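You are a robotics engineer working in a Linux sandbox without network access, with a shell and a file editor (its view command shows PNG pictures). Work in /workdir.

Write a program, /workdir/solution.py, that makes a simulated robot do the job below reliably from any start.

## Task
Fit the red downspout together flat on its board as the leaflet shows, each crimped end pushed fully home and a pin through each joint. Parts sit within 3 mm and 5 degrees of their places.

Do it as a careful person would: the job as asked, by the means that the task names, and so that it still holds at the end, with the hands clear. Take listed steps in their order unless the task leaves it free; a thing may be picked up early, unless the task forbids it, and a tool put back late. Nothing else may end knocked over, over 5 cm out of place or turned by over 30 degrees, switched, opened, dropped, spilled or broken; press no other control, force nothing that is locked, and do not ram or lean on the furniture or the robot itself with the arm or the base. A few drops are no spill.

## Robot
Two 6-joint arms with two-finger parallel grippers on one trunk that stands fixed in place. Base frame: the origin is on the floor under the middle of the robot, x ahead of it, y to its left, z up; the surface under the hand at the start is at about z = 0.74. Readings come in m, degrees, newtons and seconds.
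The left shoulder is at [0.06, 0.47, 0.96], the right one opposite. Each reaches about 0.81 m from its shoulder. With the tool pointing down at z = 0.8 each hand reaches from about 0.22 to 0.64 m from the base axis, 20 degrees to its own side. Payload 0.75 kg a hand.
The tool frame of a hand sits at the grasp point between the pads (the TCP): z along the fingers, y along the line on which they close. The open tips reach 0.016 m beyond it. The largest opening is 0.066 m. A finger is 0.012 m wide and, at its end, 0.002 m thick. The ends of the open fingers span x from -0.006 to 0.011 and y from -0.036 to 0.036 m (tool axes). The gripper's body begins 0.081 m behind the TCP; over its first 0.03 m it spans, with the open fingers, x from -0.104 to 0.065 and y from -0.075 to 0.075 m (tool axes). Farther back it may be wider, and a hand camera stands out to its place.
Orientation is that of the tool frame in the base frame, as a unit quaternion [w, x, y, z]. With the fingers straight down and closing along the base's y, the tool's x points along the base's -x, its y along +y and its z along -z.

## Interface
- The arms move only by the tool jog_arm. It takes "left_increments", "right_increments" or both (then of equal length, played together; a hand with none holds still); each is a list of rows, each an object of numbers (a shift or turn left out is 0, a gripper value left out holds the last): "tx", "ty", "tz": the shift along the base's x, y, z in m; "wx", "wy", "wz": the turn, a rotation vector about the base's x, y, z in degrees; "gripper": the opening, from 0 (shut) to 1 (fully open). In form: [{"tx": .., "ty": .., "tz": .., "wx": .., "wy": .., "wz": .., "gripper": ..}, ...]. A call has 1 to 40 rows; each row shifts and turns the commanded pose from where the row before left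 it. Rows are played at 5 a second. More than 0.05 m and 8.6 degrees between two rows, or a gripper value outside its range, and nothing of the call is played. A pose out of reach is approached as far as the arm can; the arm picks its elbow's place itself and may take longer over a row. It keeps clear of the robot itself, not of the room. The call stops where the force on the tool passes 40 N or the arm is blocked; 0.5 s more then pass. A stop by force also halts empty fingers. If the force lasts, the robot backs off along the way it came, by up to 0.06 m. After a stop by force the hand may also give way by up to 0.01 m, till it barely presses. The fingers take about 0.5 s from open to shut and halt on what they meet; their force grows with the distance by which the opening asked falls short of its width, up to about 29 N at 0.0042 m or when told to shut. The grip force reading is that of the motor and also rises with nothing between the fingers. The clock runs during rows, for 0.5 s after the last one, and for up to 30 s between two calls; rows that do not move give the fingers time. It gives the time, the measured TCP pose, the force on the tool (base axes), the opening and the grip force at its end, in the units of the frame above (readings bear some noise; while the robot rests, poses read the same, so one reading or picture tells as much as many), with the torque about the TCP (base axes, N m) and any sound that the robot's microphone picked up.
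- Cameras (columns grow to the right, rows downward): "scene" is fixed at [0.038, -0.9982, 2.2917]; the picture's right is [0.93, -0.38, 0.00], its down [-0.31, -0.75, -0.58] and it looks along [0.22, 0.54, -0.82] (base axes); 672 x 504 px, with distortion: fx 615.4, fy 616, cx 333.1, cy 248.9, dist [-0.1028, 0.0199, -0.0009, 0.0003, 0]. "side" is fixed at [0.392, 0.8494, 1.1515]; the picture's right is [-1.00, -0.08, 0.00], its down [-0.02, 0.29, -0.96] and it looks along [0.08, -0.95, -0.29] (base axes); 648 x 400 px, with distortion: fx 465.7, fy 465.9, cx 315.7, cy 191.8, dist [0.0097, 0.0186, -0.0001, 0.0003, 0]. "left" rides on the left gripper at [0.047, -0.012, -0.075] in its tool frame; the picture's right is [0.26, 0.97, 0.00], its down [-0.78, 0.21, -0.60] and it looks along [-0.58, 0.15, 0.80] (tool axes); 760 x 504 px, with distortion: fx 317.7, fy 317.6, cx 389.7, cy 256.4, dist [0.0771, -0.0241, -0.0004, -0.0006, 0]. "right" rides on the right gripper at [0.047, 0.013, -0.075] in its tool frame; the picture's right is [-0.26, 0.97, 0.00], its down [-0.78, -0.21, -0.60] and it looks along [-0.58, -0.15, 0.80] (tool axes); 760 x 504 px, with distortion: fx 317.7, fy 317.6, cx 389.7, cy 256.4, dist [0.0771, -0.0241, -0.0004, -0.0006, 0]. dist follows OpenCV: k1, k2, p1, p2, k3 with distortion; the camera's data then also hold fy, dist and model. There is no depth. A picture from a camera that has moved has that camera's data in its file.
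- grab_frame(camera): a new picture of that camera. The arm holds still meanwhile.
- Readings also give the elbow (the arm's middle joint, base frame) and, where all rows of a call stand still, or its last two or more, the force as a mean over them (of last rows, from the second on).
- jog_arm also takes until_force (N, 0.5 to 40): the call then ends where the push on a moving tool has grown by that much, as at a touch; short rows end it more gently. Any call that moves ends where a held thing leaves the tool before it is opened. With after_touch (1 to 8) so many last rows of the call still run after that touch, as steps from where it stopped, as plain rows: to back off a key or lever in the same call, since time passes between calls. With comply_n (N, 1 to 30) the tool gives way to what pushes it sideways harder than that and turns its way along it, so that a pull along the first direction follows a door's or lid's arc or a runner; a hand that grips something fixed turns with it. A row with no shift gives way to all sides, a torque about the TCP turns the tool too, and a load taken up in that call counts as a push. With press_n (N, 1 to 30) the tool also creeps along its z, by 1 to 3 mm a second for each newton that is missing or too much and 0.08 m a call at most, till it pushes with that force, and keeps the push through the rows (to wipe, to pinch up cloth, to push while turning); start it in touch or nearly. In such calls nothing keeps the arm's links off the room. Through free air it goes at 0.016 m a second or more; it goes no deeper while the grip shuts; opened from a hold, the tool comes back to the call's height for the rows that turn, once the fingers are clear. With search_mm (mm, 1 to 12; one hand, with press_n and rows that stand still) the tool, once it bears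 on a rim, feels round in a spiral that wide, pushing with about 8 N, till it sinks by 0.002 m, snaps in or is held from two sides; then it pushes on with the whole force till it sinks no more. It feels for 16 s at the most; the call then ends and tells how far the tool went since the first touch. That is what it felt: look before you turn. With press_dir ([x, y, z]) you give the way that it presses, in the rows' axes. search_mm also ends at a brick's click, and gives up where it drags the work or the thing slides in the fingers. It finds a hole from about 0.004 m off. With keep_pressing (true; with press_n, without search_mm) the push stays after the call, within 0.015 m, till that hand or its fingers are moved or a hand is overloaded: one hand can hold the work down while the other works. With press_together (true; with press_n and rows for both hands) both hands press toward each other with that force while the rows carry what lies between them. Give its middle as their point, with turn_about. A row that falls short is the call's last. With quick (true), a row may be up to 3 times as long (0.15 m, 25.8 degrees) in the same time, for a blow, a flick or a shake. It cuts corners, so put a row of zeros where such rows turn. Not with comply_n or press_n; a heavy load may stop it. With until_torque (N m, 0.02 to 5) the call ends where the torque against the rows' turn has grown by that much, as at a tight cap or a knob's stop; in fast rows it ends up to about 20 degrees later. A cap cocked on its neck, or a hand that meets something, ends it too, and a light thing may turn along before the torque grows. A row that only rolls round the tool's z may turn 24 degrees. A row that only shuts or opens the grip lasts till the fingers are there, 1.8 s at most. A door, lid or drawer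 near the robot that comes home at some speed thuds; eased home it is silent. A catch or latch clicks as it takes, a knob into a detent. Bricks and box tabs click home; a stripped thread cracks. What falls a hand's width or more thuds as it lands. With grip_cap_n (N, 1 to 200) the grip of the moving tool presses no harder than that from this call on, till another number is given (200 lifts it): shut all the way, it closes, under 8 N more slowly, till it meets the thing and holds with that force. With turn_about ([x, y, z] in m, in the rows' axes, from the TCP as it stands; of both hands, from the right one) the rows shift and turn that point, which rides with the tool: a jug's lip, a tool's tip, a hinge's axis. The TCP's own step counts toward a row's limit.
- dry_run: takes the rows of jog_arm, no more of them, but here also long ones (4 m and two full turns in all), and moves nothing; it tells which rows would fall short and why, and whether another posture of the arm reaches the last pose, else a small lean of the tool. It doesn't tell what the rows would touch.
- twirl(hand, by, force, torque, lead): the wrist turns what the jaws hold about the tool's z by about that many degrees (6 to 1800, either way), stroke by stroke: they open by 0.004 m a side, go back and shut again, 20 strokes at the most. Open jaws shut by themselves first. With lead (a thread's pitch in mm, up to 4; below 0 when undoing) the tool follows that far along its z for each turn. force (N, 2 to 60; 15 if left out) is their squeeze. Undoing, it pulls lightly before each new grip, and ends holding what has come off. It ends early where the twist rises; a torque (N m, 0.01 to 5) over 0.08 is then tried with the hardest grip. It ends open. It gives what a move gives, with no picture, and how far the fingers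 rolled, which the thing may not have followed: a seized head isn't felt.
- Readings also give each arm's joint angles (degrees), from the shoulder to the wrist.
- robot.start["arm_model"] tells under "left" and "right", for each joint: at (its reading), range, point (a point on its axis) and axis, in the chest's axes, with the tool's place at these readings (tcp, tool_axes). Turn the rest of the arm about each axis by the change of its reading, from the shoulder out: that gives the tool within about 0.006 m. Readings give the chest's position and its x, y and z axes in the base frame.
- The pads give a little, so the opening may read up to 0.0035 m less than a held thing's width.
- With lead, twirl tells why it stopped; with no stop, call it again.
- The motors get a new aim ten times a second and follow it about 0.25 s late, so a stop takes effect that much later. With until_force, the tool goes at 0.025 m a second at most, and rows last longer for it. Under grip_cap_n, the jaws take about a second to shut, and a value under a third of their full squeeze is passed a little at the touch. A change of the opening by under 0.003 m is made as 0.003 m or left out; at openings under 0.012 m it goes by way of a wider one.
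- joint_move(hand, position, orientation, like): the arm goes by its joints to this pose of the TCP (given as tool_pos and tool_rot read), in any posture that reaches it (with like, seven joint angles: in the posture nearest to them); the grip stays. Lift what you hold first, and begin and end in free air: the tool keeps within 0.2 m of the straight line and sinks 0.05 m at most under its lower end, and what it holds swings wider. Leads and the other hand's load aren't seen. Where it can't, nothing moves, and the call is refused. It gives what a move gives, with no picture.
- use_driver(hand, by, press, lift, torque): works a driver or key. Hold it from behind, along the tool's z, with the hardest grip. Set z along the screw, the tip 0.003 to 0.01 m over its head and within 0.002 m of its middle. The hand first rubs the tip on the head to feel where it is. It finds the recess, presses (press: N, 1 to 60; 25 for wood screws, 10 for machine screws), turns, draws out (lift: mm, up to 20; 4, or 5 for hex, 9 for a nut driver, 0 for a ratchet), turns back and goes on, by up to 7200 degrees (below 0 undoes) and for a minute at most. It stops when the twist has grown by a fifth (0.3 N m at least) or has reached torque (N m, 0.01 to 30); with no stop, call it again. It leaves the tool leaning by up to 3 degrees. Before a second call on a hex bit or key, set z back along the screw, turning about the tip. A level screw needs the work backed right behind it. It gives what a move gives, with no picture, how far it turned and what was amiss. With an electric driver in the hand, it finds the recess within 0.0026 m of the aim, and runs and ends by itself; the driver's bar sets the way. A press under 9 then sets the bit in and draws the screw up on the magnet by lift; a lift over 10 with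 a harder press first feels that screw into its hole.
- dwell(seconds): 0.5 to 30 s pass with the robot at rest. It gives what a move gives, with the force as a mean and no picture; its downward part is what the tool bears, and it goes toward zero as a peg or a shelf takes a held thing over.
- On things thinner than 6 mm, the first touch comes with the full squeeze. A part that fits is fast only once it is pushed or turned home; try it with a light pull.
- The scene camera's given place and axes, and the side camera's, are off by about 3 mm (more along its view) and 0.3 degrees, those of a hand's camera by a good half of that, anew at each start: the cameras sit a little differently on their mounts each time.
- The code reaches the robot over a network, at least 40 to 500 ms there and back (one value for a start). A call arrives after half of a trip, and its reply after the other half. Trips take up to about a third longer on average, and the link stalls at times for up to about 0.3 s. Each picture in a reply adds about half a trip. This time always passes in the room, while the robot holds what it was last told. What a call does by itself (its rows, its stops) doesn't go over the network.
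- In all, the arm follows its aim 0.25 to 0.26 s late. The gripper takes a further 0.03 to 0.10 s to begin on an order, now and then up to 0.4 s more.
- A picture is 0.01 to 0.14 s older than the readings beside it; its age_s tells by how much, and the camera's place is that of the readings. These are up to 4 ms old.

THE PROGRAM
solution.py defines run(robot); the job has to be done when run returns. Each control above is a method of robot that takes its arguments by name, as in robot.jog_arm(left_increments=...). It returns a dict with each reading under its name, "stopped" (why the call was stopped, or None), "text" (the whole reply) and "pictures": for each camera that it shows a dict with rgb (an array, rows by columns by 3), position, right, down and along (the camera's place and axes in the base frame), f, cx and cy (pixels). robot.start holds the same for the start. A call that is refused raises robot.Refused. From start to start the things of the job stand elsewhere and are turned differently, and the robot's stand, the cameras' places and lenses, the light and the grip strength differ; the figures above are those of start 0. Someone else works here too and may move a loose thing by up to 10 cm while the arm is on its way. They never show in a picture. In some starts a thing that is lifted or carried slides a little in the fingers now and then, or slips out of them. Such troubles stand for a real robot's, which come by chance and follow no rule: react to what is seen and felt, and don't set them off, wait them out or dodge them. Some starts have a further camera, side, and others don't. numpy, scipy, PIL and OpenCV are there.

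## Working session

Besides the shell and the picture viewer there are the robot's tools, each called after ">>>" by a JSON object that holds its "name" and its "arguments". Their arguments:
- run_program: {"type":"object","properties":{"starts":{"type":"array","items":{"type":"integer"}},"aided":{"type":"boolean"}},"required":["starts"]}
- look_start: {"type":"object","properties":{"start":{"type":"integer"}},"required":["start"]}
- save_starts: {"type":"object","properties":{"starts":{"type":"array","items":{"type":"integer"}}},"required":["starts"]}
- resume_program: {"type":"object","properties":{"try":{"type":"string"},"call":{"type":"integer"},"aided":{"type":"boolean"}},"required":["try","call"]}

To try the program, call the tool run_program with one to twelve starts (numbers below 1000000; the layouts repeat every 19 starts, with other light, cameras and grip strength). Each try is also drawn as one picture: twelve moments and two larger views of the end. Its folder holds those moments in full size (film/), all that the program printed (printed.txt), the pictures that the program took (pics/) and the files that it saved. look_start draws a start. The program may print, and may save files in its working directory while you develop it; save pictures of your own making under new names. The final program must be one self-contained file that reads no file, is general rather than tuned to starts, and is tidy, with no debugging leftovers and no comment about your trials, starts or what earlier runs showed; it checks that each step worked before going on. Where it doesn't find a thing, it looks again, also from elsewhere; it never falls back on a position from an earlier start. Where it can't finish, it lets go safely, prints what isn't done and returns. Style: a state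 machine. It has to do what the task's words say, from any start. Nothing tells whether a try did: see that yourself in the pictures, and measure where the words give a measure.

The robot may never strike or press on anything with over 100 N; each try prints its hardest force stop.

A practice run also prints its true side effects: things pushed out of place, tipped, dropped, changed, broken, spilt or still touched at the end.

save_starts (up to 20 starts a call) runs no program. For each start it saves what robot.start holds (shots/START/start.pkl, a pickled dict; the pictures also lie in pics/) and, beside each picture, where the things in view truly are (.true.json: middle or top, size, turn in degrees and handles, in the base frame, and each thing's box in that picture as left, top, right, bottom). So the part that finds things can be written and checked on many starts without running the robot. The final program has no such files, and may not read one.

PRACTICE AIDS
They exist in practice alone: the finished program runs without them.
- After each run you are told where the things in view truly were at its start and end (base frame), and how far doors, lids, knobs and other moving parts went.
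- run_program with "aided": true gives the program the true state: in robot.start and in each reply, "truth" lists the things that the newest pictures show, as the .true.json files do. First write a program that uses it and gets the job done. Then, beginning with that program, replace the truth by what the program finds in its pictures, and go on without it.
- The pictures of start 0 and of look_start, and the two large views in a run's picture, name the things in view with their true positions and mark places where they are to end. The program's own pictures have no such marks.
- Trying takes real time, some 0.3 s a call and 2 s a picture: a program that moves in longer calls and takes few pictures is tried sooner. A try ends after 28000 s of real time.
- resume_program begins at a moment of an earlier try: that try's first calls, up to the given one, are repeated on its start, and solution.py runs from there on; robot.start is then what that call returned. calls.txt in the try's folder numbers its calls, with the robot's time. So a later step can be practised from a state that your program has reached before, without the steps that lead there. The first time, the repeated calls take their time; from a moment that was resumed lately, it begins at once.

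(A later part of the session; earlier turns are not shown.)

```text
truly, at the end (base frame, m): red elbow middle [0.344, 0.365, 0.792], turned -89.0 degrees; short red pipe middle [0.489, -0.168, 0.792], turned -40.0 degrees; red elbow middle [0.562, 0.107, 0.792], turned -14.0 degrees; long red pipe middle [0.589, -0.031, 0.792], turned -90.0 degrees; red elbow middle [0.556, -0.353, 0.792], turned -89.0 degrees; medium red pipe middle [0.311, -0.355, 0.792], turned -71.0 degrees; sheet pin middle [0.454, 0.25, 0.758], turned 151.0 degrees; sheet pin middle [0.483, 0.299, 0.759], turned -150.0 degrees; sheet pin middle [0.5, 0.058, 0.759], turned 151.0 degrees; sheet pin middle [0.402, -0.106, 0.759], turned 167.0 degrees; sheet pin middle [0.455, -0.002, 0.759], turned 65.0 degrees; downspout kit board middle [0.453, 0.006, 0.755], turned -89.0 degrees; orange crew t-shirt middle [0.783, -0.303, 0.784], its own corners (two of the hem, then the upper outer ends) [[0.877, -0.295, 0.743], [0.773, -0.322, 0.742], [0.864, -0.174, 0.752], [0.852, -0.362, 0.741]], the middle of its top edge [0.673, -0.271, 0.744], 12% lying open; downspout leaflet middle [0.768, 0.128, 0.873], turned -86.0 degrees
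m A L [-1.1  0.4  0.4] gap 0.1
124 [587s] CARRY S right lean0 tw0 tilt0 w57/66 lift0.028 cost0.1 [  0.494  -0.134 458.438]->[  0.461  -0.135 320.   ]
     seen 127 S[-1.1 -1.7 -0.5] moved[-0.5  0.  -0. ]
     held 131 [ 0.7 -0.   3. ] [-0.2 -0.1  0. ] 0.0559
     seen 144 S[ 1.3  0.9 -0.4] moved[-0.  0. -0.]
144 [643s] CARRY S left lean53 tw0 tilt0 w57/66 lift0.028 cost2.8 [  0.461  -0.133 319.482]->[  0.41    0.189 345.33 ]
     seen 147 S[ 1.3  0.9 -0.4] moved[0. 0. 0.]
  !! TROUBLE 147 the short pipe is not where it was
147 [661s] RECOVER 
147 [661s] SURVEY 
  located True B[ 1.  -0.1 -0.2] S[ 1.7  1.7 -1.4] A[ 0.6 -0.6 -0. ] L[-0.2  0.6  0.4] C[-0.9  3.7 -0.3] M[2.4 1.8 0.1] p[-0.2  1.4  1.1] p[-0.3 -0.2  0.1] p[-1.5 -0.2  1.1] p[-0.   0.8 -0.9] p[-0.8  0.8  2.1]
194 [824s] MEASURE 
     seen 200 A[ 0.7 -0.5 -0.2] moved[ 0. -0.  0.] L[-0.3  0.3  0.4] moved[ 0. -0. -0.]
     seam A L [-0.6  0.  -0.4] gap 0.1
200 [858s] CARRY S left lean53 tw0 tilt0 w57/66 lift0.028 cost2.7 [  0.462  -0.133 318.524]->[  0.41    0.188 345.739]
     seen 202 S[ 1.7  1.7 -1.4] moved[0. 0. 0.]
  !! TROUBLE 202 the short pipe is not where it was
202 [865s] RECOVER 
202 [865s] SURVEY 
  located True B[ 1.   0.  -0.2] S[ 1.6  0.9 -0.8] A[ 0.8 -0.7 -0.2] L[-0.1  0.6  0.4] C[-0.5  3.4 -0.4] M[2.5 1.6 0.1] p[-0.2  1.4  1.1] p[ 0.3 -0.5  0.1] p[-1.5 -0.2  1.1] p[-0.8  0.8  2.1] p[ 0.5  1.1 -0.9]
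249 [1021s] MEASURE 
     seen 255 A[ 0.6 -0.3 -0.7] moved[-0.   0.  -0.1] L[-0.5 -0.3  1. ] moved[ 0.  -0.1  0. ]
     seam A L [-1.4  0.4  0.7] gap 0.1
255 [1046s] CARRY S left lean53 tw0 tilt0 w57/66 lift0.028 cost2.8 [  0.461  -0.133 319.094]->[  0.41    0.189 345.231]
     seen 257 S[ 1.6  0.9 -0.8] moved[0. 0. 0.]
  !! TROUBLE 257 the short pipe is not where it was
257 [1054s] RECOVER 
257 [1054s] SURVEY 
  located True B[ 1.2 -0.1 -0.1] S[ 1.6  0.8 -0.7] A[ 0.7 -0.6 -0.3] L[-0.1  0.6  0.3] C[-0.6  3.4 -0.3] M[2.4 1.7 0.2] p[-0.3 -0.2  0.1] p[0.2 1.3 1.1] p[-1.8 -0.1  1.1] p[-0.8  0.8  2.1] p[ 0.5  1.1 -0.9]
304 [1196s] MEASURE 
     seen 310 A[ 0.6 -0.5 -0.1] moved[-0.  0.  0.] L[-0.3  0.2  0.4] moved[-0. -0. -0.]
     seam A L [-0.5 -0.1 -0.5] gap 0.1
310 [1223s] CARRY S left lean53 tw0 tilt0 w57/66 lift0.028 cost2.8 [  0.461  -0.134 319.214]->[  0.41    0.188 345.811]
     seen 312 S[ 1.6  0.8 -0.7] moved[0. 0. 0.]
  !! TROUBLE 312 the short pipe is not where it was
TRUE seams [ 0.5  0.1 -1. ] [-216.5  261.9   26. ] [ 186.7 -434.4  -26. ] [185.2   2.5   1. ] [ 200.8 -160.8   93. ]

start 109: the program ran to its end; ended at 1449 s after 721 calls; force stops 0; side effects: none; picture: runs/028_start109/film.png
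truly, at the start (base frame, m): red elbow middle [0.396, 0.36, 0.792], turned -90.0 degrees; short red pipe middle [0.495, 0.046, 0.792], turned 171.0 degrees; red elbow middle [0.584, 0.343, 0.792], turned -15.0 degrees; long red pipe middle [0.635, -0.039, 0.792], turned -90.0 degrees; red elbow middle [0.599, -0.36, 0.792], turned -90.0 degrees; medium red pipe middle [0.369, -0.365, 0.792], turned 8.0 degrees; sheet pin middle [0.5, -0.056, 0.758], turned 78.0 degrees; sheet pin middle [0.387, 0.246, 0.758], turned -140.0 degrees; sheet pin middle [0.426, 0.169, 0.758], turned -5.0 degrees; sheet pin middle [0.403, -0.01, 0.758], turned 0.0 degrees; sheet pin middle [0.515, -0.111, 0.758], turned 6.0 degrees; downspout kit board middle [0.5, 0.0, 0.755], turned -90.0 degrees
truly, at the end (base frame, m): red elbow middle [0.491, 0.198, 0.792], turned -94.0 degrees; short red pipe middle [0.569, 0.147, 0.792], turned -17.0 degrees; red elbow middle [0.642, 0.086, 0.792], turned -18.0 degrees; long red pipe middle [0.658, -0.054, 0.792], turned -94.0 degrees; red elbow middle [0.611, -0.187, 0.792], turned -96.0 degrees; medium red pipe middle [0.492, -0.228, 0.792], turned -173.0 degrees; sheet pin middle [0.498, -0.063, 0.759], turned 77.0 degrees; sheet pin middle [0.562, 0.268, 0.758], turned -171.0 degrees; sheet pin middle [0.361, 0.127, 0.758], turned -10.0 degrees; sheet pin middle [0.411, -0.01, 0.759], turned 0.0 degrees; sheet pin middle [0.508, -0.112, 0.759], turned 6.0 degrees; downspout kit board middle [0.5, 0.0, 0.755], turned -90.0 degrees; downspout leaflet middle [0.89, 0.12, 0.873], turned -95.0 degrees
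-0. -0.] L[ 0.   1.7 -0.9] moved[ 0. -0. -0.]
     seam A L [ 5.2  1.  -3. ] gap 5.2
609 [1907s] PUSH A left lean25 tw0 tilt0 w57/66 lift0.0 cost8.8 [  0.585   0.141 340.246]->[  0.591   0.14  337.267]
     seen 612 A[ 0.1 -0.3 -0.8] moved[-0.  -0.5  0.1]
     held 616 [-1.4  0.  -2.1] [-0.1  0.1 -0. ] 0.0561
622 [1949s] MEASURE 
     seen 628 A[ 0.8 -0.3 -1.2] moved[ 0. -0.  0.] L[-0.1  1.2 -1.2] moved[ 0.   0.1 -0. ]
     seam A L [-0.9  1.  -1. ] gap 0.1
628 [1961s] MEASURE 
     seen 635 L[-0.1  0.4 -0.2] moved[ 0. -0.  0.] C[ 0.   0.6 -0.8] moved[ 0.  0. -0.]
     seam C L [ 6.   1.9 -1.6] gap 6.0
635 [1980s] PUSH C right lean0 tw0 tilt0 w57/66 lift0.0 cost4.4 [  0.635  -0.137 260.388]->[  0.634  -0.131 261.95 ]
     seen 637 C[-1.1  0.5 -0.1] moved[-1.1 -0.1  0.7]
     held 643 [-0.6  2.4  2.3] [ 0.3  0.2 -0. ] 0.0561
649 [2022s] MEASURE 
     seen 655 L[-0.5 -0.2 -0.3] moved[-0.2  0.  -0. ] C[ 0.3  0.7 -0.5] moved[-0.  0. -0.]
     seam C L [-0.1  1.7 -0.3] gap 0.0
655 [2034s] CARRY M right lean0 tw0 tilt0 w57/66 lift0.028 cost0.1 [ 0.3   -0.375  8.075]->[  0.517  -0.223 186.622]
     seen 657 M[ 0.3 -1.   0. ] moved[-0.4 -0.2  0.1]
     held 661 [-0.1  0.  -0.2] [ 0.2 -0.  -0. ] 0.0558
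669 [2068s] MEASURE 
     seen 675 C[ 0.5  0.5 -0.3] moved[ 0. -0.  0.] M[-0.6 -0.5  0.5] moved[ 0. -0.  0.]
     seam M C [39.4 -2.5  0.8] gap 39.4
675 [2081s] PUSH M right lean0 tw0 tilt0 w57/66 lift0.0 cost0.1 [  0.517  -0.221 187.608]->[  0.557  -0.219 186.809]
     seen 677 M[-0.2 -0.8  0.1] moved[ 0.4 -0.3 -0.3]
     held 681 [-1.9  0.   0.2] [0.  0.1 0. ] 0.0558
693 [2139s] MEASURE 
     seen 699 C[-0.5  0.8 -0.6] moved[-0.1  0.2 -0. ] M[-1.   0.9 -0.3] moved[-0. -0.  0.]
     seam M C [15.2  0.3 -1.7] gap 15.2
699 [2152s] MEASURE 
     seen 705 L[-0.2 -0.1 -0. ] moved[-0.3 -0.1  0. ] C[-0.5  0.9 -1.1] moved[ 0.  0. -0.]
     seam C L [ 0.9  2.5 -3.1] gap 0.4
705 [2166s] MEASURE 
     seen 712 A[ 1.  -0.1 -1.2] moved[ 0.1 -0.   0.1] L[-0.   1.2 -1.2] moved[-0.  0. -0.]
     seam A L [-1.   1.  -0.9] gap 0.0
712 [2181s] MEASURE 
     seen 718 S[ 0.6 -0.6 -0.8] moved[ 0.  -0.   0.1] A[ 0.9 -0.3 -0.9] moved[-0.  0.  0.]
     seam S A [ 2.4  2.1 -1.1] gap 2.0
718 [2194s] PUSH S left lean12 tw0 tilt0 w57/66 lift0.0 cost1.9 [  0.52    0.162 342.339]->[  0.523   0.164 341.237]
     seen 720 S[ 0.6 -0.6 -0.8] moved[0. 0. 0.]
  !! TROUBLE 720 the short pipe is not where it was
TRUE seams [ 1.1 -1.2 -1. ] [ 2.1  0.7 -1. ] [2.5 1.7 2. ] [ 1.1  1.2 -2. ] [16.1 -2.  -2. ]
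```

```bash
cd /workdir; wc -l src/*.py dev/*.py; ls runs | tail -30
```

```text
    82 src/a_geom.py
    70 src/b_arm.py
   179 src/c_view.py
   137 src/d_hand.py
   128 src/e_kit.py
   276 src/f_find.py
   196 src/g_plan.py
   297 src/h_moves.py
    75 src/i_route.py
   482 src/j_job.py
    56 dev/base.py
    69 dev/devkit.py
     9 dev/ed.py
    37 dev/fitarm.py
    82 dev/grain.py
     8 dev/hp.py
     8 dev/hy.py
    11 dev/jl.py
    18 dev/kin.py
     7 dev/lay.py
     7 dev/lg.py
    51 dev/lib.py
    23 dev/meas.py
    14 dev/mont.py
    10 dev/pinkit.py
    10 dev/plot.py
     7 dev/pm.py
    43 dev/sim.py
     6 dev/t1.py
    17 dev/t2.py
    33 dev/t3.py
     7 dev/t4.py
    15 dev/tp.py
    71 dev/trace.py
    25 dev/vis.py
    13 dev/x1.py
    14 dev/x2.py
    19 dev/x3.py
    22 dev/x4.py
    18 dev/x5.py
     7 dev/x6.py
    13 dev/x7.py
    16 dev/x8.py
    11 dev/x9.py
    24 dev/x_calib.py
    17 dev/x_servo.py
  2740 total
019_start0
020_start0
021_start0
022_start0
023_start19
023_start20
023_start21
023_start22
023_start23
023_start24
023_start25
023_start26
023_start27
023_start28
024_start1
024_start11
025_start1
025_start11
026_start11
027_start11
028_start100
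028_start101
028_start102
028_start103
028_start104
028_start105
028_start106
028_start107
028_start108
028_start109
```

```bash
cd /workdir; cat src/a_geom.py src/b_arm.py src/c_view.py
```

```text
"""Fits the red downspout together on its board and pins its joints.

Lengths are in metres and angles in degrees. A pose is a pair (position, rotation matrix).
"""
import collections
import copy
import enum
import itertools

import cv2
import numpy as np
from scipy.spatial.transform import Rotation

# ---------------------------------------------------------------- geometry

UP = np.array([0.0, 0.0, 1.0])
DOWN = np.diag([-1.0, 1.0, -1.0])


def rot(axis, angles):
    """Rotation matrices about one of the three axes."""
    i, j = (axis + 1) % 3, (axis + 2) % 3
    c, s = np.cos(np.radians(angles)), np.sin(np.radians(angles))
    m = np.zeros(np.shape(angles) + (3, 3))
    m[..., axis, axis], m[..., i, i], m[..., j, j], m[..., j, i], m[..., i, j] = 1, c, c, s, -s
    return m


def rot_y(angles):
    return rot(1, angles)


def rot_z(angles):
    return rot(2, angles)


def apply(matrices, vectors):
    return (matrices @ np.asarray(vectors, float)[..., None])[..., 0]


def to_matrix(turn):
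    return Rotation.from_rotvec(np.array(turn, float), degrees=True).as_matrix()


def to_turn(matrix):
    return Rotation.from_matrix(matrix).as_rotvec(degrees=True)


def norm(v):
    return np.linalg.norm(v, axis=-1)


def wrap(a):
    return (a + 180) % 360 - 180


def heading(v):
    return np.degrees(np.arctan2(v[..., 1], v[..., 0]))


def along(yaw):
    return rot_z(yaw)[..., 0]


def attitude(yaw, lean=0.0, roll=0.0):
    """Fingers down, then leaning out towards yaw, then rolled about themselves."""
    return rot_z(yaw) @ rot_y(-lean) @ DOWN @ rot_z(roll)


def blend(a, b, t):
    return a[0] + (b[0] - a[0]) * t, to_matrix(to_turn(b[1] @ a[1].T) * t) @ a[1]


def raised(pose, by):
    return pose[0] + UP * by, pose[1]


def combinations(*values):
    """All combinations of some lists of numbers, as one array for each list."""
    return np.array(list(itertools.product(*values)), float).T


# ---------------------------------------------------------------- the arms

SIDES = {'left': 1, 'right': -1}
UPPER_ARM = np.array([0.0595, 0.0, 0.3])
FOREARM = 0.3
WRIST_TO_TCP = 0.1998
JOINT_LOW = np.array([-150, -60, 27, -140, 11, -168])
JOINT_HIGH = np.array([150, 68, 165, 140, 122, 168])
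CAMERA_PLACE = np.array([0.04715, -0.01248, -0.07538])     # on the left hand, in tool axes
CAMERA_AXES = np.array([[0.2557, 0.9668, 0.0], [-0.7757, 0.2052, -0.5968], [-0.577, 0.1526, 0.8024]]).T
# Spread of the errors of an arm: joint zeros, base shift, base tilt, camera shift, camera turn.
ERROR_SPREAD = np.array([2.0] * 6 + [0.004, 0.004, 0.01] + [0.25] * 2 + [0.002] * 3 + [0.2] * 3)


class Arm:
    """Kinematics of one arm. 'Read' poses are the robot's own, 'true' ones are corrected."""

    def __init__(self, side):
        self.side, self.sign = side, SIDES[side]
        self.shoulder = np.array([0.06, 0.47 * self.sign, 0.96])
        mirror = np.diag([1.0, self.sign, 1.0])
        axes = mirror @ CAMERA_AXES @ np.diag([self.sign, 1.0, 1.0])
        self.mount = mirror @ CAMERA_PLACE, Rotation.from_matrix(axes).as_matrix()
        self.errors = np.zeros(len(ERROR_SPREAD))
        self.load = np.zeros((0, 4))              # spheres round what it holds, in tool axes
        self.tint = 0.19, 0.31, np.log(160)       # how its camera shows the board: redness, yellowness, light

    def read_pose(self, q):
        r = rot_z(q[..., 0]) @ rot_y(q[..., 1])
        p = self.shoulder + r @ UPPER_ARM
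        r = r @ rot_y(q[..., 2])
        p = p + r[..., 2] * FOREARM
        r = r @ rot_z(q[..., 3]) @ rot_y(q[..., 4]) @ rot_z(q[..., 5])
        return p + r[..., 2] * WRIST_TO_TCP, r

    def read_joints(self, pose):
        """Joint angles for a read pose; they are NaN out of reach."""
        w = pose[0] - pose[1][..., 2] * WRIST_TO_TCP - self.shoulder
        d, upper = norm(w), norm(UPPER_ARM)
        d = np.where((d > 0.15) & (d < upper + FOREARM - 1e-5), d, np.nan)
        crank = np.degrees(np.arctan2(UPPER_ARM[0], UPPER_ARM[2]))
        q0 = heading(w)
        q1 = np.degrees(np.arccos(w[..., 2] / d) - np.arccos((upper**2 + d * d - FOREARM**2) / (2 * upper * d))) - crank
        q2 = 180 - np.degrees(np.arccos((upper**2 + FOREARM**2 - d * d) / (2 * upper * FOREARM))) + crank
        m = rot_y(-q1 - q2) @ rot_z(-q0) @ pose[1]
        q4 = np.degrees(np.arccos(np.clip(m[..., 2, 2], -1, 1)))
        return np.stack([q0, q1, q2, heading(m[..., 2]), q4, heading(m[..., 2, :] * [-1, 1, 0])], -1)

    def true_pose(self, q, errors=None):
        e = self.errors if errors is None else errors
        p, r = self.read_pose(q + e[:6])
        tilt = to_matrix([e[9], e[10], 0])
        return self.shoulder + e[6:9] + (p - self.shoulder) @ tilt.T, tilt @ r

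    def joints(self, pose):
        """Joint readings at which the tool truly has this pose."""
        e = self.errors
        tilt = to_matrix([e[9], e[10], 0])
        return self.read_joints((self.shoulder + (pose[0] - self.shoulder - e[6:9]) @ tilt, tilt.T @ pose[1])) - e[:6]

    def leeway(self, q):
        """How far the joints stay from their limits; below zero they do not get there."""
        return np.nan_to_num(np.minimum(q - JOINT_LOW, JOINT_HIGH - q).min(-1), nan=-99.0)

    def camera_pose(self, q, errors=None):
        e = self.errors if errors is None else errors
        p, r = self.true_pose(q, e)
        return p + r @ (self.mount[0] + e[11:14]), r @ to_matrix(e[14:17]) @ self.mount[1]


# ---------------------------------------------------------------- pictures and calibration

BOARD_Z = 0.752                       # heights are counted so that the board's top lies here
AREA = np.array([[0.2, -0.64], [0.76, 0.64]])


def grid(area, step, z):
    x, y = np.meshgrid(np.arange(area[0][0], area[1][0], step), np.arange(area[0][1], area[1][1], step), indexing='ij')
    return np.stack([x, y, np.full_like(x, z)], -1)


def blur(image, sigma):
    return cv2.GaussianBlur(image, (0, 0), sigma)


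def erode(mask, size):
    return cv2.erode(mask.astype(np.uint8), np.ones((size, size), np.uint8), borderValue=0) > 0


class View:
    """A picture from a hand's camera, with the camera's true pose."""

    def __init__(self, arm, picture):
        self.arm, self.rgb = arm, picture['rgb']
        self.lens = np.array([[picture['f'], 0, picture['cx']], [0, picture.get('fy', picture['f']), picture['cy']], [0, 0, 1]])
        self.dist = np.array(picture.get('dist', np.zeros(5)), float)
        axes = Rotation.from_matrix(np.array([picture[k] for k in ('right', 'down', 'along')]).T).as_matrix()
        r = axes @ arm.mount[1].T
        self.q = arm.read_joints((picture['position'] - r @ arm.mount[0], r))
        self.place, self.axes = arm.camera_pose(self.q)
        smooth = np.log(blur(self.rgb.astype(np.float32), 1.0) + 2)
        self.redness, self.yellowness = smooth[..., 0] - smooth[..., 1], smooth[..., 1] - smooth[..., 2]
        self.wood = ((self.redness > 0.03) & (self.redness < np.minimum(0.42, 0.95 * self.yellowness))
                     & (self.yellowness > 0.18) & (smooth[..., 1] > np.log(45)))
        if self.wood.sum() > 8000:
            arm.tint = np.median(self.redness[self.wood]), np.median(self.yellowness[self.wood]), np.median(smooth[self.wood, 0])
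        self.redness -= arm.tint[0]
        self.yellowness -= arm.tint[1]
        light = smooth[..., 0] - arm.tint[2]
        self.wood &= (self.redness < 0.2) & (self.yellowness > -0.12)
        self.red = (self.redness - self.yellowness > 0.35) & (self.redness > 0.1) & (light > -1.6)
        self.open = ~self.red & (light > -0.6)
        self.glare = self.open & (blur(self.red.astype(np.float32), 4) > 0.3) & ~self.wood
        self.orange = (self.redness > 0.16) & (self.yellowness > 0.11) & (light > -1.3)
        self.lit = ~self.red & (light > -1.1)
        self.ground = self.wood | self.open & (self.redness < -0.1)
        self.edge = None

    def project(self, points):
        """Pixels of points; those behind or far beside the camera land outside the picture."""
        c = (points - self.place) @ self.axes
        depth = np.maximum(c[..., 2], 1e-4)
        x, y = c[..., 0] / depth, c[..., 1] / depth
        r2 = np.minimum(x * x + y * y, 2.6)
        k1, k2, p1, p2, k3 = self.dist
        f = 1 + r2 * (k1 + r2 * (k2 + r2 * k3))
        u = x * f + 2 * p1 * x * y + p2 * (r2 + 2 * x * x)
        v = y * f + 2 * p2 * x * y + p1 * (r2 + 2 * y * y)
        return np.stack([self.lens[0, 0] * u + self.lens[0, 2], self.lens[1, 1] * v + self.lens[1, 2]], -1)

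    def sample(self, image, points, outside=0.0):
        uv = np.clip(self.project(points), -1e4, 1e4).astype(np.float32)
        flat = uv.reshape(-1, uv.shape[-2], 2)
        out = cv2.remap(np.asarray(image, np.float32), flat, None, cv2.INTER_LINEAR, borderValue=(outside,) * 4)
        return out.reshape(uv.shape[:-1] + image.shape[2:])

    def outline(self):
        """Rays along which red meets the board or the table: origins, runs for a unit of height, and a pixel's angle."""
        if self.edge is None:
            red = blur(self.red.astype(np.float32), 1.5)
            v, u = np.nonzero(self.red & ~erode(self.red, 3))
            out = -np.stack([g[v, u] for g in np.gradient(red)[::-1]], 1)
            steep = np.linalg.norm(out, axis=1)
            out, uv = out / (steep[:, None] + 1e-9), np.c_[u, v].astype(float)

            def beside(image, by):
                return cv2.remap(np.asarray(image, np.float32), (uv + out * by).astype(np.float32)[None, :32000], None, cv2.INTER_LINEAR)[0]

            keep = np.flatnonzero((steep[:32000] > 0.15) & (beside(self.ground, 3) > 0.5) & (beside(self.ground, 5) > 0.5)) if len(uv) else []
            rays = cv2.undistortPoints(np.r_[[[0, 0]], (uv + 1.14 * out)[keep]][:, None], self.lens, self.dist)[1:, 0]
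            rays = np.c_[rays, np.ones(len(rays))] @ self.axes.T
            rays = rays[rays[:, 2] < -0.3 * np.linalg.norm(rays, axis=1)]
            self.edge = self.place + 0 * rays, rays / rays[:, 2:], np.full(len(rays), 1 / self.lens[0, 0])
        return self.edge

    def grain(self):
        """Marks in the board's wood grain: places, descriptions, rays and how sharply each is fixed."""
        step = 0.001
        points = grid(AREA, step, BOARD_Z)
        footprint = ((points - self.place)**2).sum(-1) / (self.place[2] - BOARD_Z) / self.lens[0, 0]
        seen = ((self.sample(erode(self.wood, 5), points) > 0.99) & (footprint < 0.003)).astype(np.float32)
        shade = self.sample(np.log(self.rgb.astype(np.float32).sum(2) + 3), points)

        def mean(image, sigma):
            return blur(image * seen, sigma) / (blur(seen, sigma) + 1e-6)

        band = mean(shade, 1) - mean(shade, 6)
        band = np.clip(band / np.sqrt(mean(band * band, 14) + 0.004**2), -2.5, 2.5) * seen
        image = (128 + 50 * band).astype(np.uint8)
        sift = cv2.SIFT_create(contrastThreshold=0.03, edgeThreshold=30)
        found = {k.pt: k for k in sift.detect(image, erode(seen, 9).astype(np.uint8)) if k.size < 20}
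        marks = [cv2.KeyPoint(*k.pt, k.size, 0, k.response, k.octave) for k in found.values()]
        if len(marks) < 20:
            return None
        marks, looks = sift.compute(image, marks)
        cell = np.array([k.pt[::-1] for k in marks])
        places = np.c_[AREA[0] + (cell - 0.25) * step, np.full(len(cell), BOARD_Z)]
        gx, gy = np.gradient(blur(band, 1))
        i, j = cell.round().astype(int).T
        tensor = np.stack([blur(g, 3)[i, j] for g in (gx * gx, gx * gy, gx * gy, gy * gy)], -1).reshape(-1, 2, 2)
        tensor = tensor / np.trace(tensor, axis1=1, axis2=2)[:, None, None] + 0.04 * np.eye(2)
        spread = np.array([0.0002 + 0.00004 * k.size for k in marks]) + 0.1 * footprint[i, j]
        return places, looks, (places - self.place) @ self.axes, tensor / spread[:, None, None]**2


def match_grain(views, reach):
    """Pairs of marks that show the same spot of the board: views, rays and weight of each."""
    grains = [(i, g) for i, g in enumerate(v.grain() for v in views) if g is not None]
    pairs = []
    for n, (i, a) in enumerate(grains):
        for j, b in grains[:n]:
            cost = (a[1]**2).sum(1)[:, None] + (b[1]**2).sum(1) - 2 * a[1] @ b[1].T
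            gap = np.hypot(a[0][:, None, 0] - b[0][:, 0], a[0][:, None, 1] - b[0][:, 1])
            cost[gap > max(reach, 0.04)] = 1e9
            rows, best = np.arange(len(cost)), cost.argmin(1)
            two = np.partition(cost, 1, axis=1)
            good = (two[:, 0] < 0.6 * two[:, 1]) & (two[:, 0] < 9e4) & (cost.argmin(0)[best] == rows) & (gap[rows, best] < reach)
            if good.sum() >= 12:
                pairs.append((i, j, a[2][good], b[2][best[good]], (a[3][good] + b[3][best[good]]) / 4))
    return pairs


def board_hits(view, rays):
    """Where rays meet the board, and how that changes with a shift and turn of the camera."""
    r = rays @ view.axes.T
    d = r * ((BOARD_Z - view.place[2]) / r[:, 2])[:, None]
    g = np.zeros((len(r), 2, 3))
    g[:, 0, 0] = g[:, 1, 1] = 1
    g[:, :, 2] = -r[:, :2] / r[:, 2:]
    return (view.place + d)[:, :2], np.concatenate([g, np.radians(np.cross(d[:, None], g))], 2)


def adjust(arms, views, pairs, scales):
    """Fits the arms' errors so that all views agree on the grain. Returns each view's agreeing marks."""
    size, count = len(ERROR_SPREAD), len(views)
    spread = np.r_[np.tile(ERROR_SPREAD, len(arms)), np.tile([0.0002] * 3 + [0.03] * 3, count)]
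    x = np.r_[np.concatenate([a.errors for a in arms]), np.zeros(6 * count)]
    for scale in scales:
        chain = np.zeros((6 * count, len(x)))
        for i, view in enumerate(views):
            first, own = size * arms.index(view.arm), size * len(arms) + 6 * i
            p, r = view.arm.camera_pose(view.q)
            for k, nudge in enumerate(np.diag(ERROR_SPREAD * 0.01)):
                p2, r2 = view.arm.camera_pose(view.q, view.arm.errors + nudge)
                chain[6 * i:6 * i + 6, first + k] = np.r_[p2 - p, to_turn(r2 @ r.T)] / nudge[k]
            chain[6 * i:6 * i + 6, own:own + 6] = np.eye(6)
            view.place, view.axes = p + x[own:own + 3], to_matrix(x[own + 3:own + 6]) @ r
        normal, pull, agree = np.zeros((6 * count, 6 * count)), np.zeros(6 * count), np.zeros((count, count))
        for i, j, rays_i, rays_j, weight in pairs:
            (a, da), (b, db) = board_hits(views[i], rays_i), board_hits(views[j], rays_j)
            miss = np.einsum('ni,nij,nj->n', a - b, weight, a - b)
            slope = np.concatenate([da, -db], 2)
            weighed = weight @ slope / ((1 + miss / scale**2)**2 * scale**2)[:, None, None]
            at = np.r_[6 * i:6 * i + 6, 6 * j:6 * j + 6]
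            normal[np.ix_(at, at)] += np.einsum('nia,nib->ab', weighed, slope)
            pull[at] += np.einsum('nia,ni->a', weighed, b - a)
            agree[i, j] = agree[j, i] = (miss < 4).sum()
        information = chain.T @ normal @ chain + np.diag(spread**-2)
        x += np.linalg.solve(information, chain.T @ pull - x / spread**2)
        for k, arm in enumerate(arms):
            arm.errors = x[size * k:size * k + size].copy()
    return agree


def calibrate(arms, views):
    adjust(arms, views, match_grain(views, 0.12), np.geomspace(100, 2, 30))
    return adjust(arms, views, match_grain(views, 0.004), [4, 3] + [2] * 6)
```

```bash
cd /workdir; cat src/d_hand.py src/e_kit.py
```

```text
# ---------------------------------------------------------------- moving the hands

FULL_OPENING = 0.066
ROW_KEYS = ('tx', 'ty', 'tz', 'wx', 'wy', 'wz')
NO_PUSH = np.zeros(6)


class Trouble(Exception):
    """A step did not work out."""


class Hand(Arm):
    """An arm with its servo: the soft joints are led through their friction and the rest is learnt as a bias."""

    def __init__(self, side, robot):
        super().__init__(side)
        self.robot = robot
        self.note(robot.start)
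        self.command = self.read_pose(self.q)
        self.goal, self.bias, self.way = self.q, np.zeros(6), np.zeros(6)
        self.opening = FULL_OPENING

    def note(self, reply):
        q = np.array(reply[self.side + '_joint angles'], float)[[0, 1, 3, 4, 5, 6]]
        q[[0, 3, 5]] *= -self.sign
        finer = self.read_joints((np.array(reply[self.side + '_tool_pos']), self.read_pose(q)[1]))
        self.q = finer if np.abs(finer - q).max() < 0.5 else q
        self.width = reply[self.side + '_width']

    @property
    def pose(self):
        return self.true_pose(self.q)

    def aim(self, q, push):
        """The command under which the arm comes to q; push is the share of each joint's friction to overcome."""
        load = 1.0 + 10.0 * norm((self.read_pose(np.r_[q[:4], 0, 0])[0] - self.shoulder)[:2])
        friction = np.array([0.23, 0.09 * load, 0.5, 0.13, 0.1, 0.33])
        p, r = self.read_pose(q + friction * push - [0, 0.15 * load, 0.5, 0, 0, 0])
        return p + self.bias[:3], r @ to_matrix(self.bias[3:])

    def play(self, rows):
        for first in range(0, len(rows), 40):
            reply = self.robot.jog_arm(**{self.side + '_increments': rows[first:first + 40]})
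            self.note(reply)
            if reply['stopped'] or 'is now the measured one' in reply['text']:
                self.goal, self.command = self.q, self.aim(self.q, NO_PUSH)
                raise Trouble(f'the {self.side} hand was stopped: {reply["stopped"]}')

    def follow(self, path, pushes=None):
        """Moves along a path of joint angles, one set a row; at its end the joints are left in the middle of their play."""
        if pushes is None:
            pushes = np.tanh(np.diff([self.goal, *path], axis=0) / 0.05)
            self.way = pushes[-1]
        aims = [self.aim(q, push) for q, push in zip(path, pushes)]
        rows = []
        for aim in aims + aims[-1:] * 2 + [self.aim(path[-1], NO_PUSH)]:
            shift, turn = aim[0] - self.command[0], to_turn(aim[1] @ self.command[1].T)
            count = 1 + int(max(norm(shift) / 0.049, norm(turn) / 8.5))
            rows += [dict(zip(ROW_KEYS, map(float, np.r_[shift, turn] / count)))] * count
            self.command = aim
        self.goal = path[-1]
        self.play(rows)

    def line(self, poses, speed):
        """Moves the tool along straight lines through true poses."""
        stops, last = [], self.true_pose(self.goal)
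        for pose in poses:
            far = max(norm(pose[0] - last[0]), norm(to_turn(pose[1] @ last[1].T)) * 0.002)
            count = 1 + int(far / speed * 5)
            stops += [blend(last, pose, (k + 1) / count) for k in range(count)]
            last = pose
        path = self.joints(tuple(map(np.array, zip(*stops))))
        if self.leeway(path).min() < -2:
            raise Trouble(f'the {self.side} hand cannot follow a straight line there')
        self.follow(path)

    def shift(self, by, speed):
        p, r = self.true_pose(self.goal)
        self.line([(p + by, r)], speed)

    def swing(self, stops):
        """Moves through free air by the joints, from one set of angles to the next."""
        path = []
        for a, b in zip([self.goal, *stops], stops):
            far = max(norm(self.read_pose(b)[0] - self.read_pose(a)[0]) / 0.04, np.abs(b - a).max() / 7)
            ease = np.linspace(0, 1, 3 + int(far * 1.3))[1:]
            path += [a + (b - a) * t for t in ease - np.sin(2 * np.pi * ease) / 14]
        self.follow(path)
        self.learn(0.6)

    def miss(self):
        """By how much the tool misses its goal: a shift, and a turn in its own axes."""
        goal, now = self.read_pose(self.goal), self.read_pose(self.q)
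        return np.r_[goal[0] - now[0], to_turn(now[1].T @ goal[1])]

    def learn(self, gain):
        self.bias += gain * self.miss()

    def settle(self, within, tries=3):
        """Corrects the hand in free air until it stands at its goal."""
        for _ in range(tries):
            if norm(self.miss()[:3]) < within and norm(self.miss()[3:]) < 1:
                return
            self.learn(0.8)
            way = np.tanh((self.goal - self.q) / 0.05)
            self.follow([self.goal], [np.where(way * self.way > 0, way, 0.7 * way)])

    def trim(self, point, target, within, tries=6):
        """Swings the tool about the wrist until its point stands over the target; the stiffer joints stay at rest."""
        for _ in range(tries):
            p, r = self.pose
            miss = (target - p - r @ point)[:2]
            if norm(miss) < within:
                return
            p, r = self.true_pose(self.goal)
            wrist = p - r[:, 2] * WRIST_TO_TCP
            lever = p + r @ point - wrist
            turn = to_matrix(0.6 * np.degrees(np.cross(lever, np.r_[miss, -lever[:2] @ miss / lever[2]]) / (lever @ lever)))
            q = self.joints((wrist + turn @ (p - wrist), turn @ r))
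            self.follow([q], [0.5 * np.tanh((q - self.goal) / 0.05)])

    def relax(self):
        """Takes the strain out of the joints where the hand stands."""
        self.follow([self.q], [NO_PUSH])

    def grip(self, opening):
        self.opening = opening
        self.play([{'gripper': float(min(1.0, opening / FULL_OPENING))}, {}])

    def look(self):
        return View(self, self.robot.grab_frame(camera=self.side)['pictures'][self.side])

    def own_pose(self, x, y, z, yaw, lean, roll):
        """A pose given for the left hand, mirrored for the right one."""
        return np.array([x, y * self.sign, z]), attitude(yaw * self.sign, lean, roll * self.sign)


# ---------------------------------------------------------------- the kit
# What lies flat has a place: x, y and yaw. A part's place is that of its mouth, looking down the pipe.

BOARD_HALF = np.array([0.18, 0.45])
RACK_PLACE, RACK_HALF, RACK_HEIGHT = np.array([-0.1442, -0.0544, 0.0]), np.array([0.015, 0.106]), 0.018
HALF_WIDTH, HALF_HEIGHT, CORNER = 0.0285, 0.04, 0.012       # the pipes' section
TOP_Z = BOARD_Z + 2 * HALF_HEIGHT
CRIMP, CRIMP_STEP, CRIMP_TAPER = 0.028, 0.0011, 0.0026
BEND_START, BEND_RADIUS, BEND_ANGLE = 0.035, 0.062, 75.0
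BEND_END = BEND_START + np.radians(BEND_ANGLE) * BEND_RADIUS
HOLE_INSET, HOLE_RADIUS, HOLE_Z = 0.015, 0.00275, TOP_Z - 0.0015
PIN_RADIUS, PIN_BODY, PIN_SHANK, PIN_BUTTON = 0.0065, 0.022, 0.015, 0.005
PIN_Z = BOARD_Z + PIN_RADIUS


def to_world(place, points):
    """Points, or places, given relative to a place; heights are kept."""
    return np.asarray(points, float) @ rot_z(place[2]).T + [place[0], place[1], 0]


def to_local(place, points):
    return (np.asarray(points, float) - [place[0], place[1], 0]) @ rot_z(place[2])


def compose(a, b):
    return to_world(a, b) + [0, 0, a[2]]


def relative(a, b):
    """Place b as seen from place a."""
    return np.r_[to_local(a, b)[:2], wrap(b[2] - a[2])]


def invert(a):
    return relative(a, np.zeros(3))


def box_distance(a, b):
    """Signed distance to a corner, from the signed distances to its two faces."""
    return np.hypot(np.maximum(a, 0), np.maximum(b, 0)) + np.minimum(np.maximum(a, b), 0)


class Thing:
    """Something that lies on the board. A grasp is a pose of the tool relative to its place."""

    def at(self, place):
        twin = copy.copy(self)
        twin.place = place
        return twin


class Part(Thing):
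    """A pipe or an elbow: length runs from the mouth to the crimp's shoulder, bend is 1 to the left."""

    hover, skim = 0.06, 0.045           # how far over its grasp the open hand looks at it, and just clears it

    def __init__(self, name, length, bend=0):
        self.name, self.length, self.bend = name, length, bend
        self.place, self.pinned = None, False
        self.reach = (length + CRIMP) / 2 + HALF_WIDTH
        self.middle = np.r_[self.points([0], 0).mean(0)[:2], 0]
        self.hull = np.concatenate([self.points([-0.016, 0.016], BOARD_Z), self.points([-HALF_WIDTH, 0, HALF_WIDTH], BOARD_Z + CORNER)])

    def station(self, s):
        """Place of the middle line at s from the mouth."""
        if not self.bend or s < BEND_START:
            return np.array([s, 0.0, 0.0])
        a = min((s - BEND_START) / BEND_RADIUS, np.radians(BEND_ANGLE))
        arc = [BEND_START + BEND_RADIUS * np.sin(a), self.bend * BEND_RADIUS * (1 - np.cos(a)), self.bend * np.degrees(a)]
        return compose(arc, [max(0.0, s - BEND_END), 0, 0])

    def distance(self, points, place=None):
        """Signed distance of points from the part's hull."""
        p = to_local(self.place if place is None else place, points)
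        s, n = p[..., 0], p[..., 1]
        if self.bend:
            x, y = s - BEND_START, BEND_RADIUS - n * self.bend
            a = np.arctan2(x, y)
            a = np.clip(np.where(a < -2.5, np.pi, a), 0, np.radians(BEND_ANGLE))
            s = BEND_START + BEND_RADIUS * a + x * np.cos(a) - y * np.sin(a)
            n = BEND_RADIUS - x * np.sin(a) - y * np.cos(a)
        beyond = s - self.length
        slim = CORNER + CRIMP_STEP * np.clip(beyond / 0.002, 0, 1) + CRIMP_TAPER * np.clip(beyond / CRIMP, 0, 1)
        height = np.abs(p[..., 2] - BOARD_Z - HALF_HEIGHT)
        section = box_distance(np.abs(n) - HALF_WIDTH + slim, height - HALF_HEIGHT + slim) - CORNER
        return box_distance(section, np.maximum(-s, beyond - CRIMP))

    def points(self, offsets, z, step=0.012, inset=0.0):
        """Points in the part's own axes on lines along it."""
        end = self.length + CRIMP - inset
        stations = [self.station(s) for s in np.linspace(inset, end, 2 + int(end / step))]
        return np.concatenate([to_world(st, [[0, n, z] for n in offsets]) for st in stations])

    def hole(self, place=None):
        return to_world(self.place if place is None else place, [HOLE_INSET, 0, HOLE_Z])

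    def pin_distance(self, points):
        """Distance of points from a pin that stands in the hole."""
        off = points - self.hole()
        return box_distance(norm(off[..., :2]) - PIN_RADIUS, np.abs(off[..., 2] - 0.015) - 0.015)


class Pin(Thing):
    """A lying pin. Its place is the middle of its body, looking towards the tip."""

    name, pinned = 'pin', False
    hover, skim = 0.04, 0.015
    reach, middle = PIN_BODY / 2 + PIN_SHANK, np.zeros(3)
    hull = np.array([[x, y, BOARD_Z] for x in (-0.011, 0, 0.011) for y in (-PIN_RADIUS, PIN_RADIUS)]
                    + [[x, 0, PIN_Z] for x in (-0.016, 0.018, 0.026)])

    def __init__(self, place):
        self.place = place

    def distance(self, points, place=None):
        p = to_local(self.place if place is None else place, points)
        x, r = p[..., 0], np.hypot(p[..., 1], p[..., 2] - PIN_Z)
        metal = box_distance(np.maximum(-x - PIN_BUTTON, x - PIN_SHANK) - PIN_BODY / 2, r - 0.0025)
        return np.minimum(box_distance(np.abs(x) - PIN_BODY / 2, r - PIN_RADIUS), metal)


def make_kit():
    """The parts in the way that water runs through them."""
    elbow = BEND_END + 0.0222
    return [Part('top elbow', elbow, 1), Part('short pipe', 0.07), Part('second elbow', elbow, -1),
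            Part('long pipe', 0.17), Part('bottom elbow', elbow, -1), Part('medium pipe', 0.11)]
```

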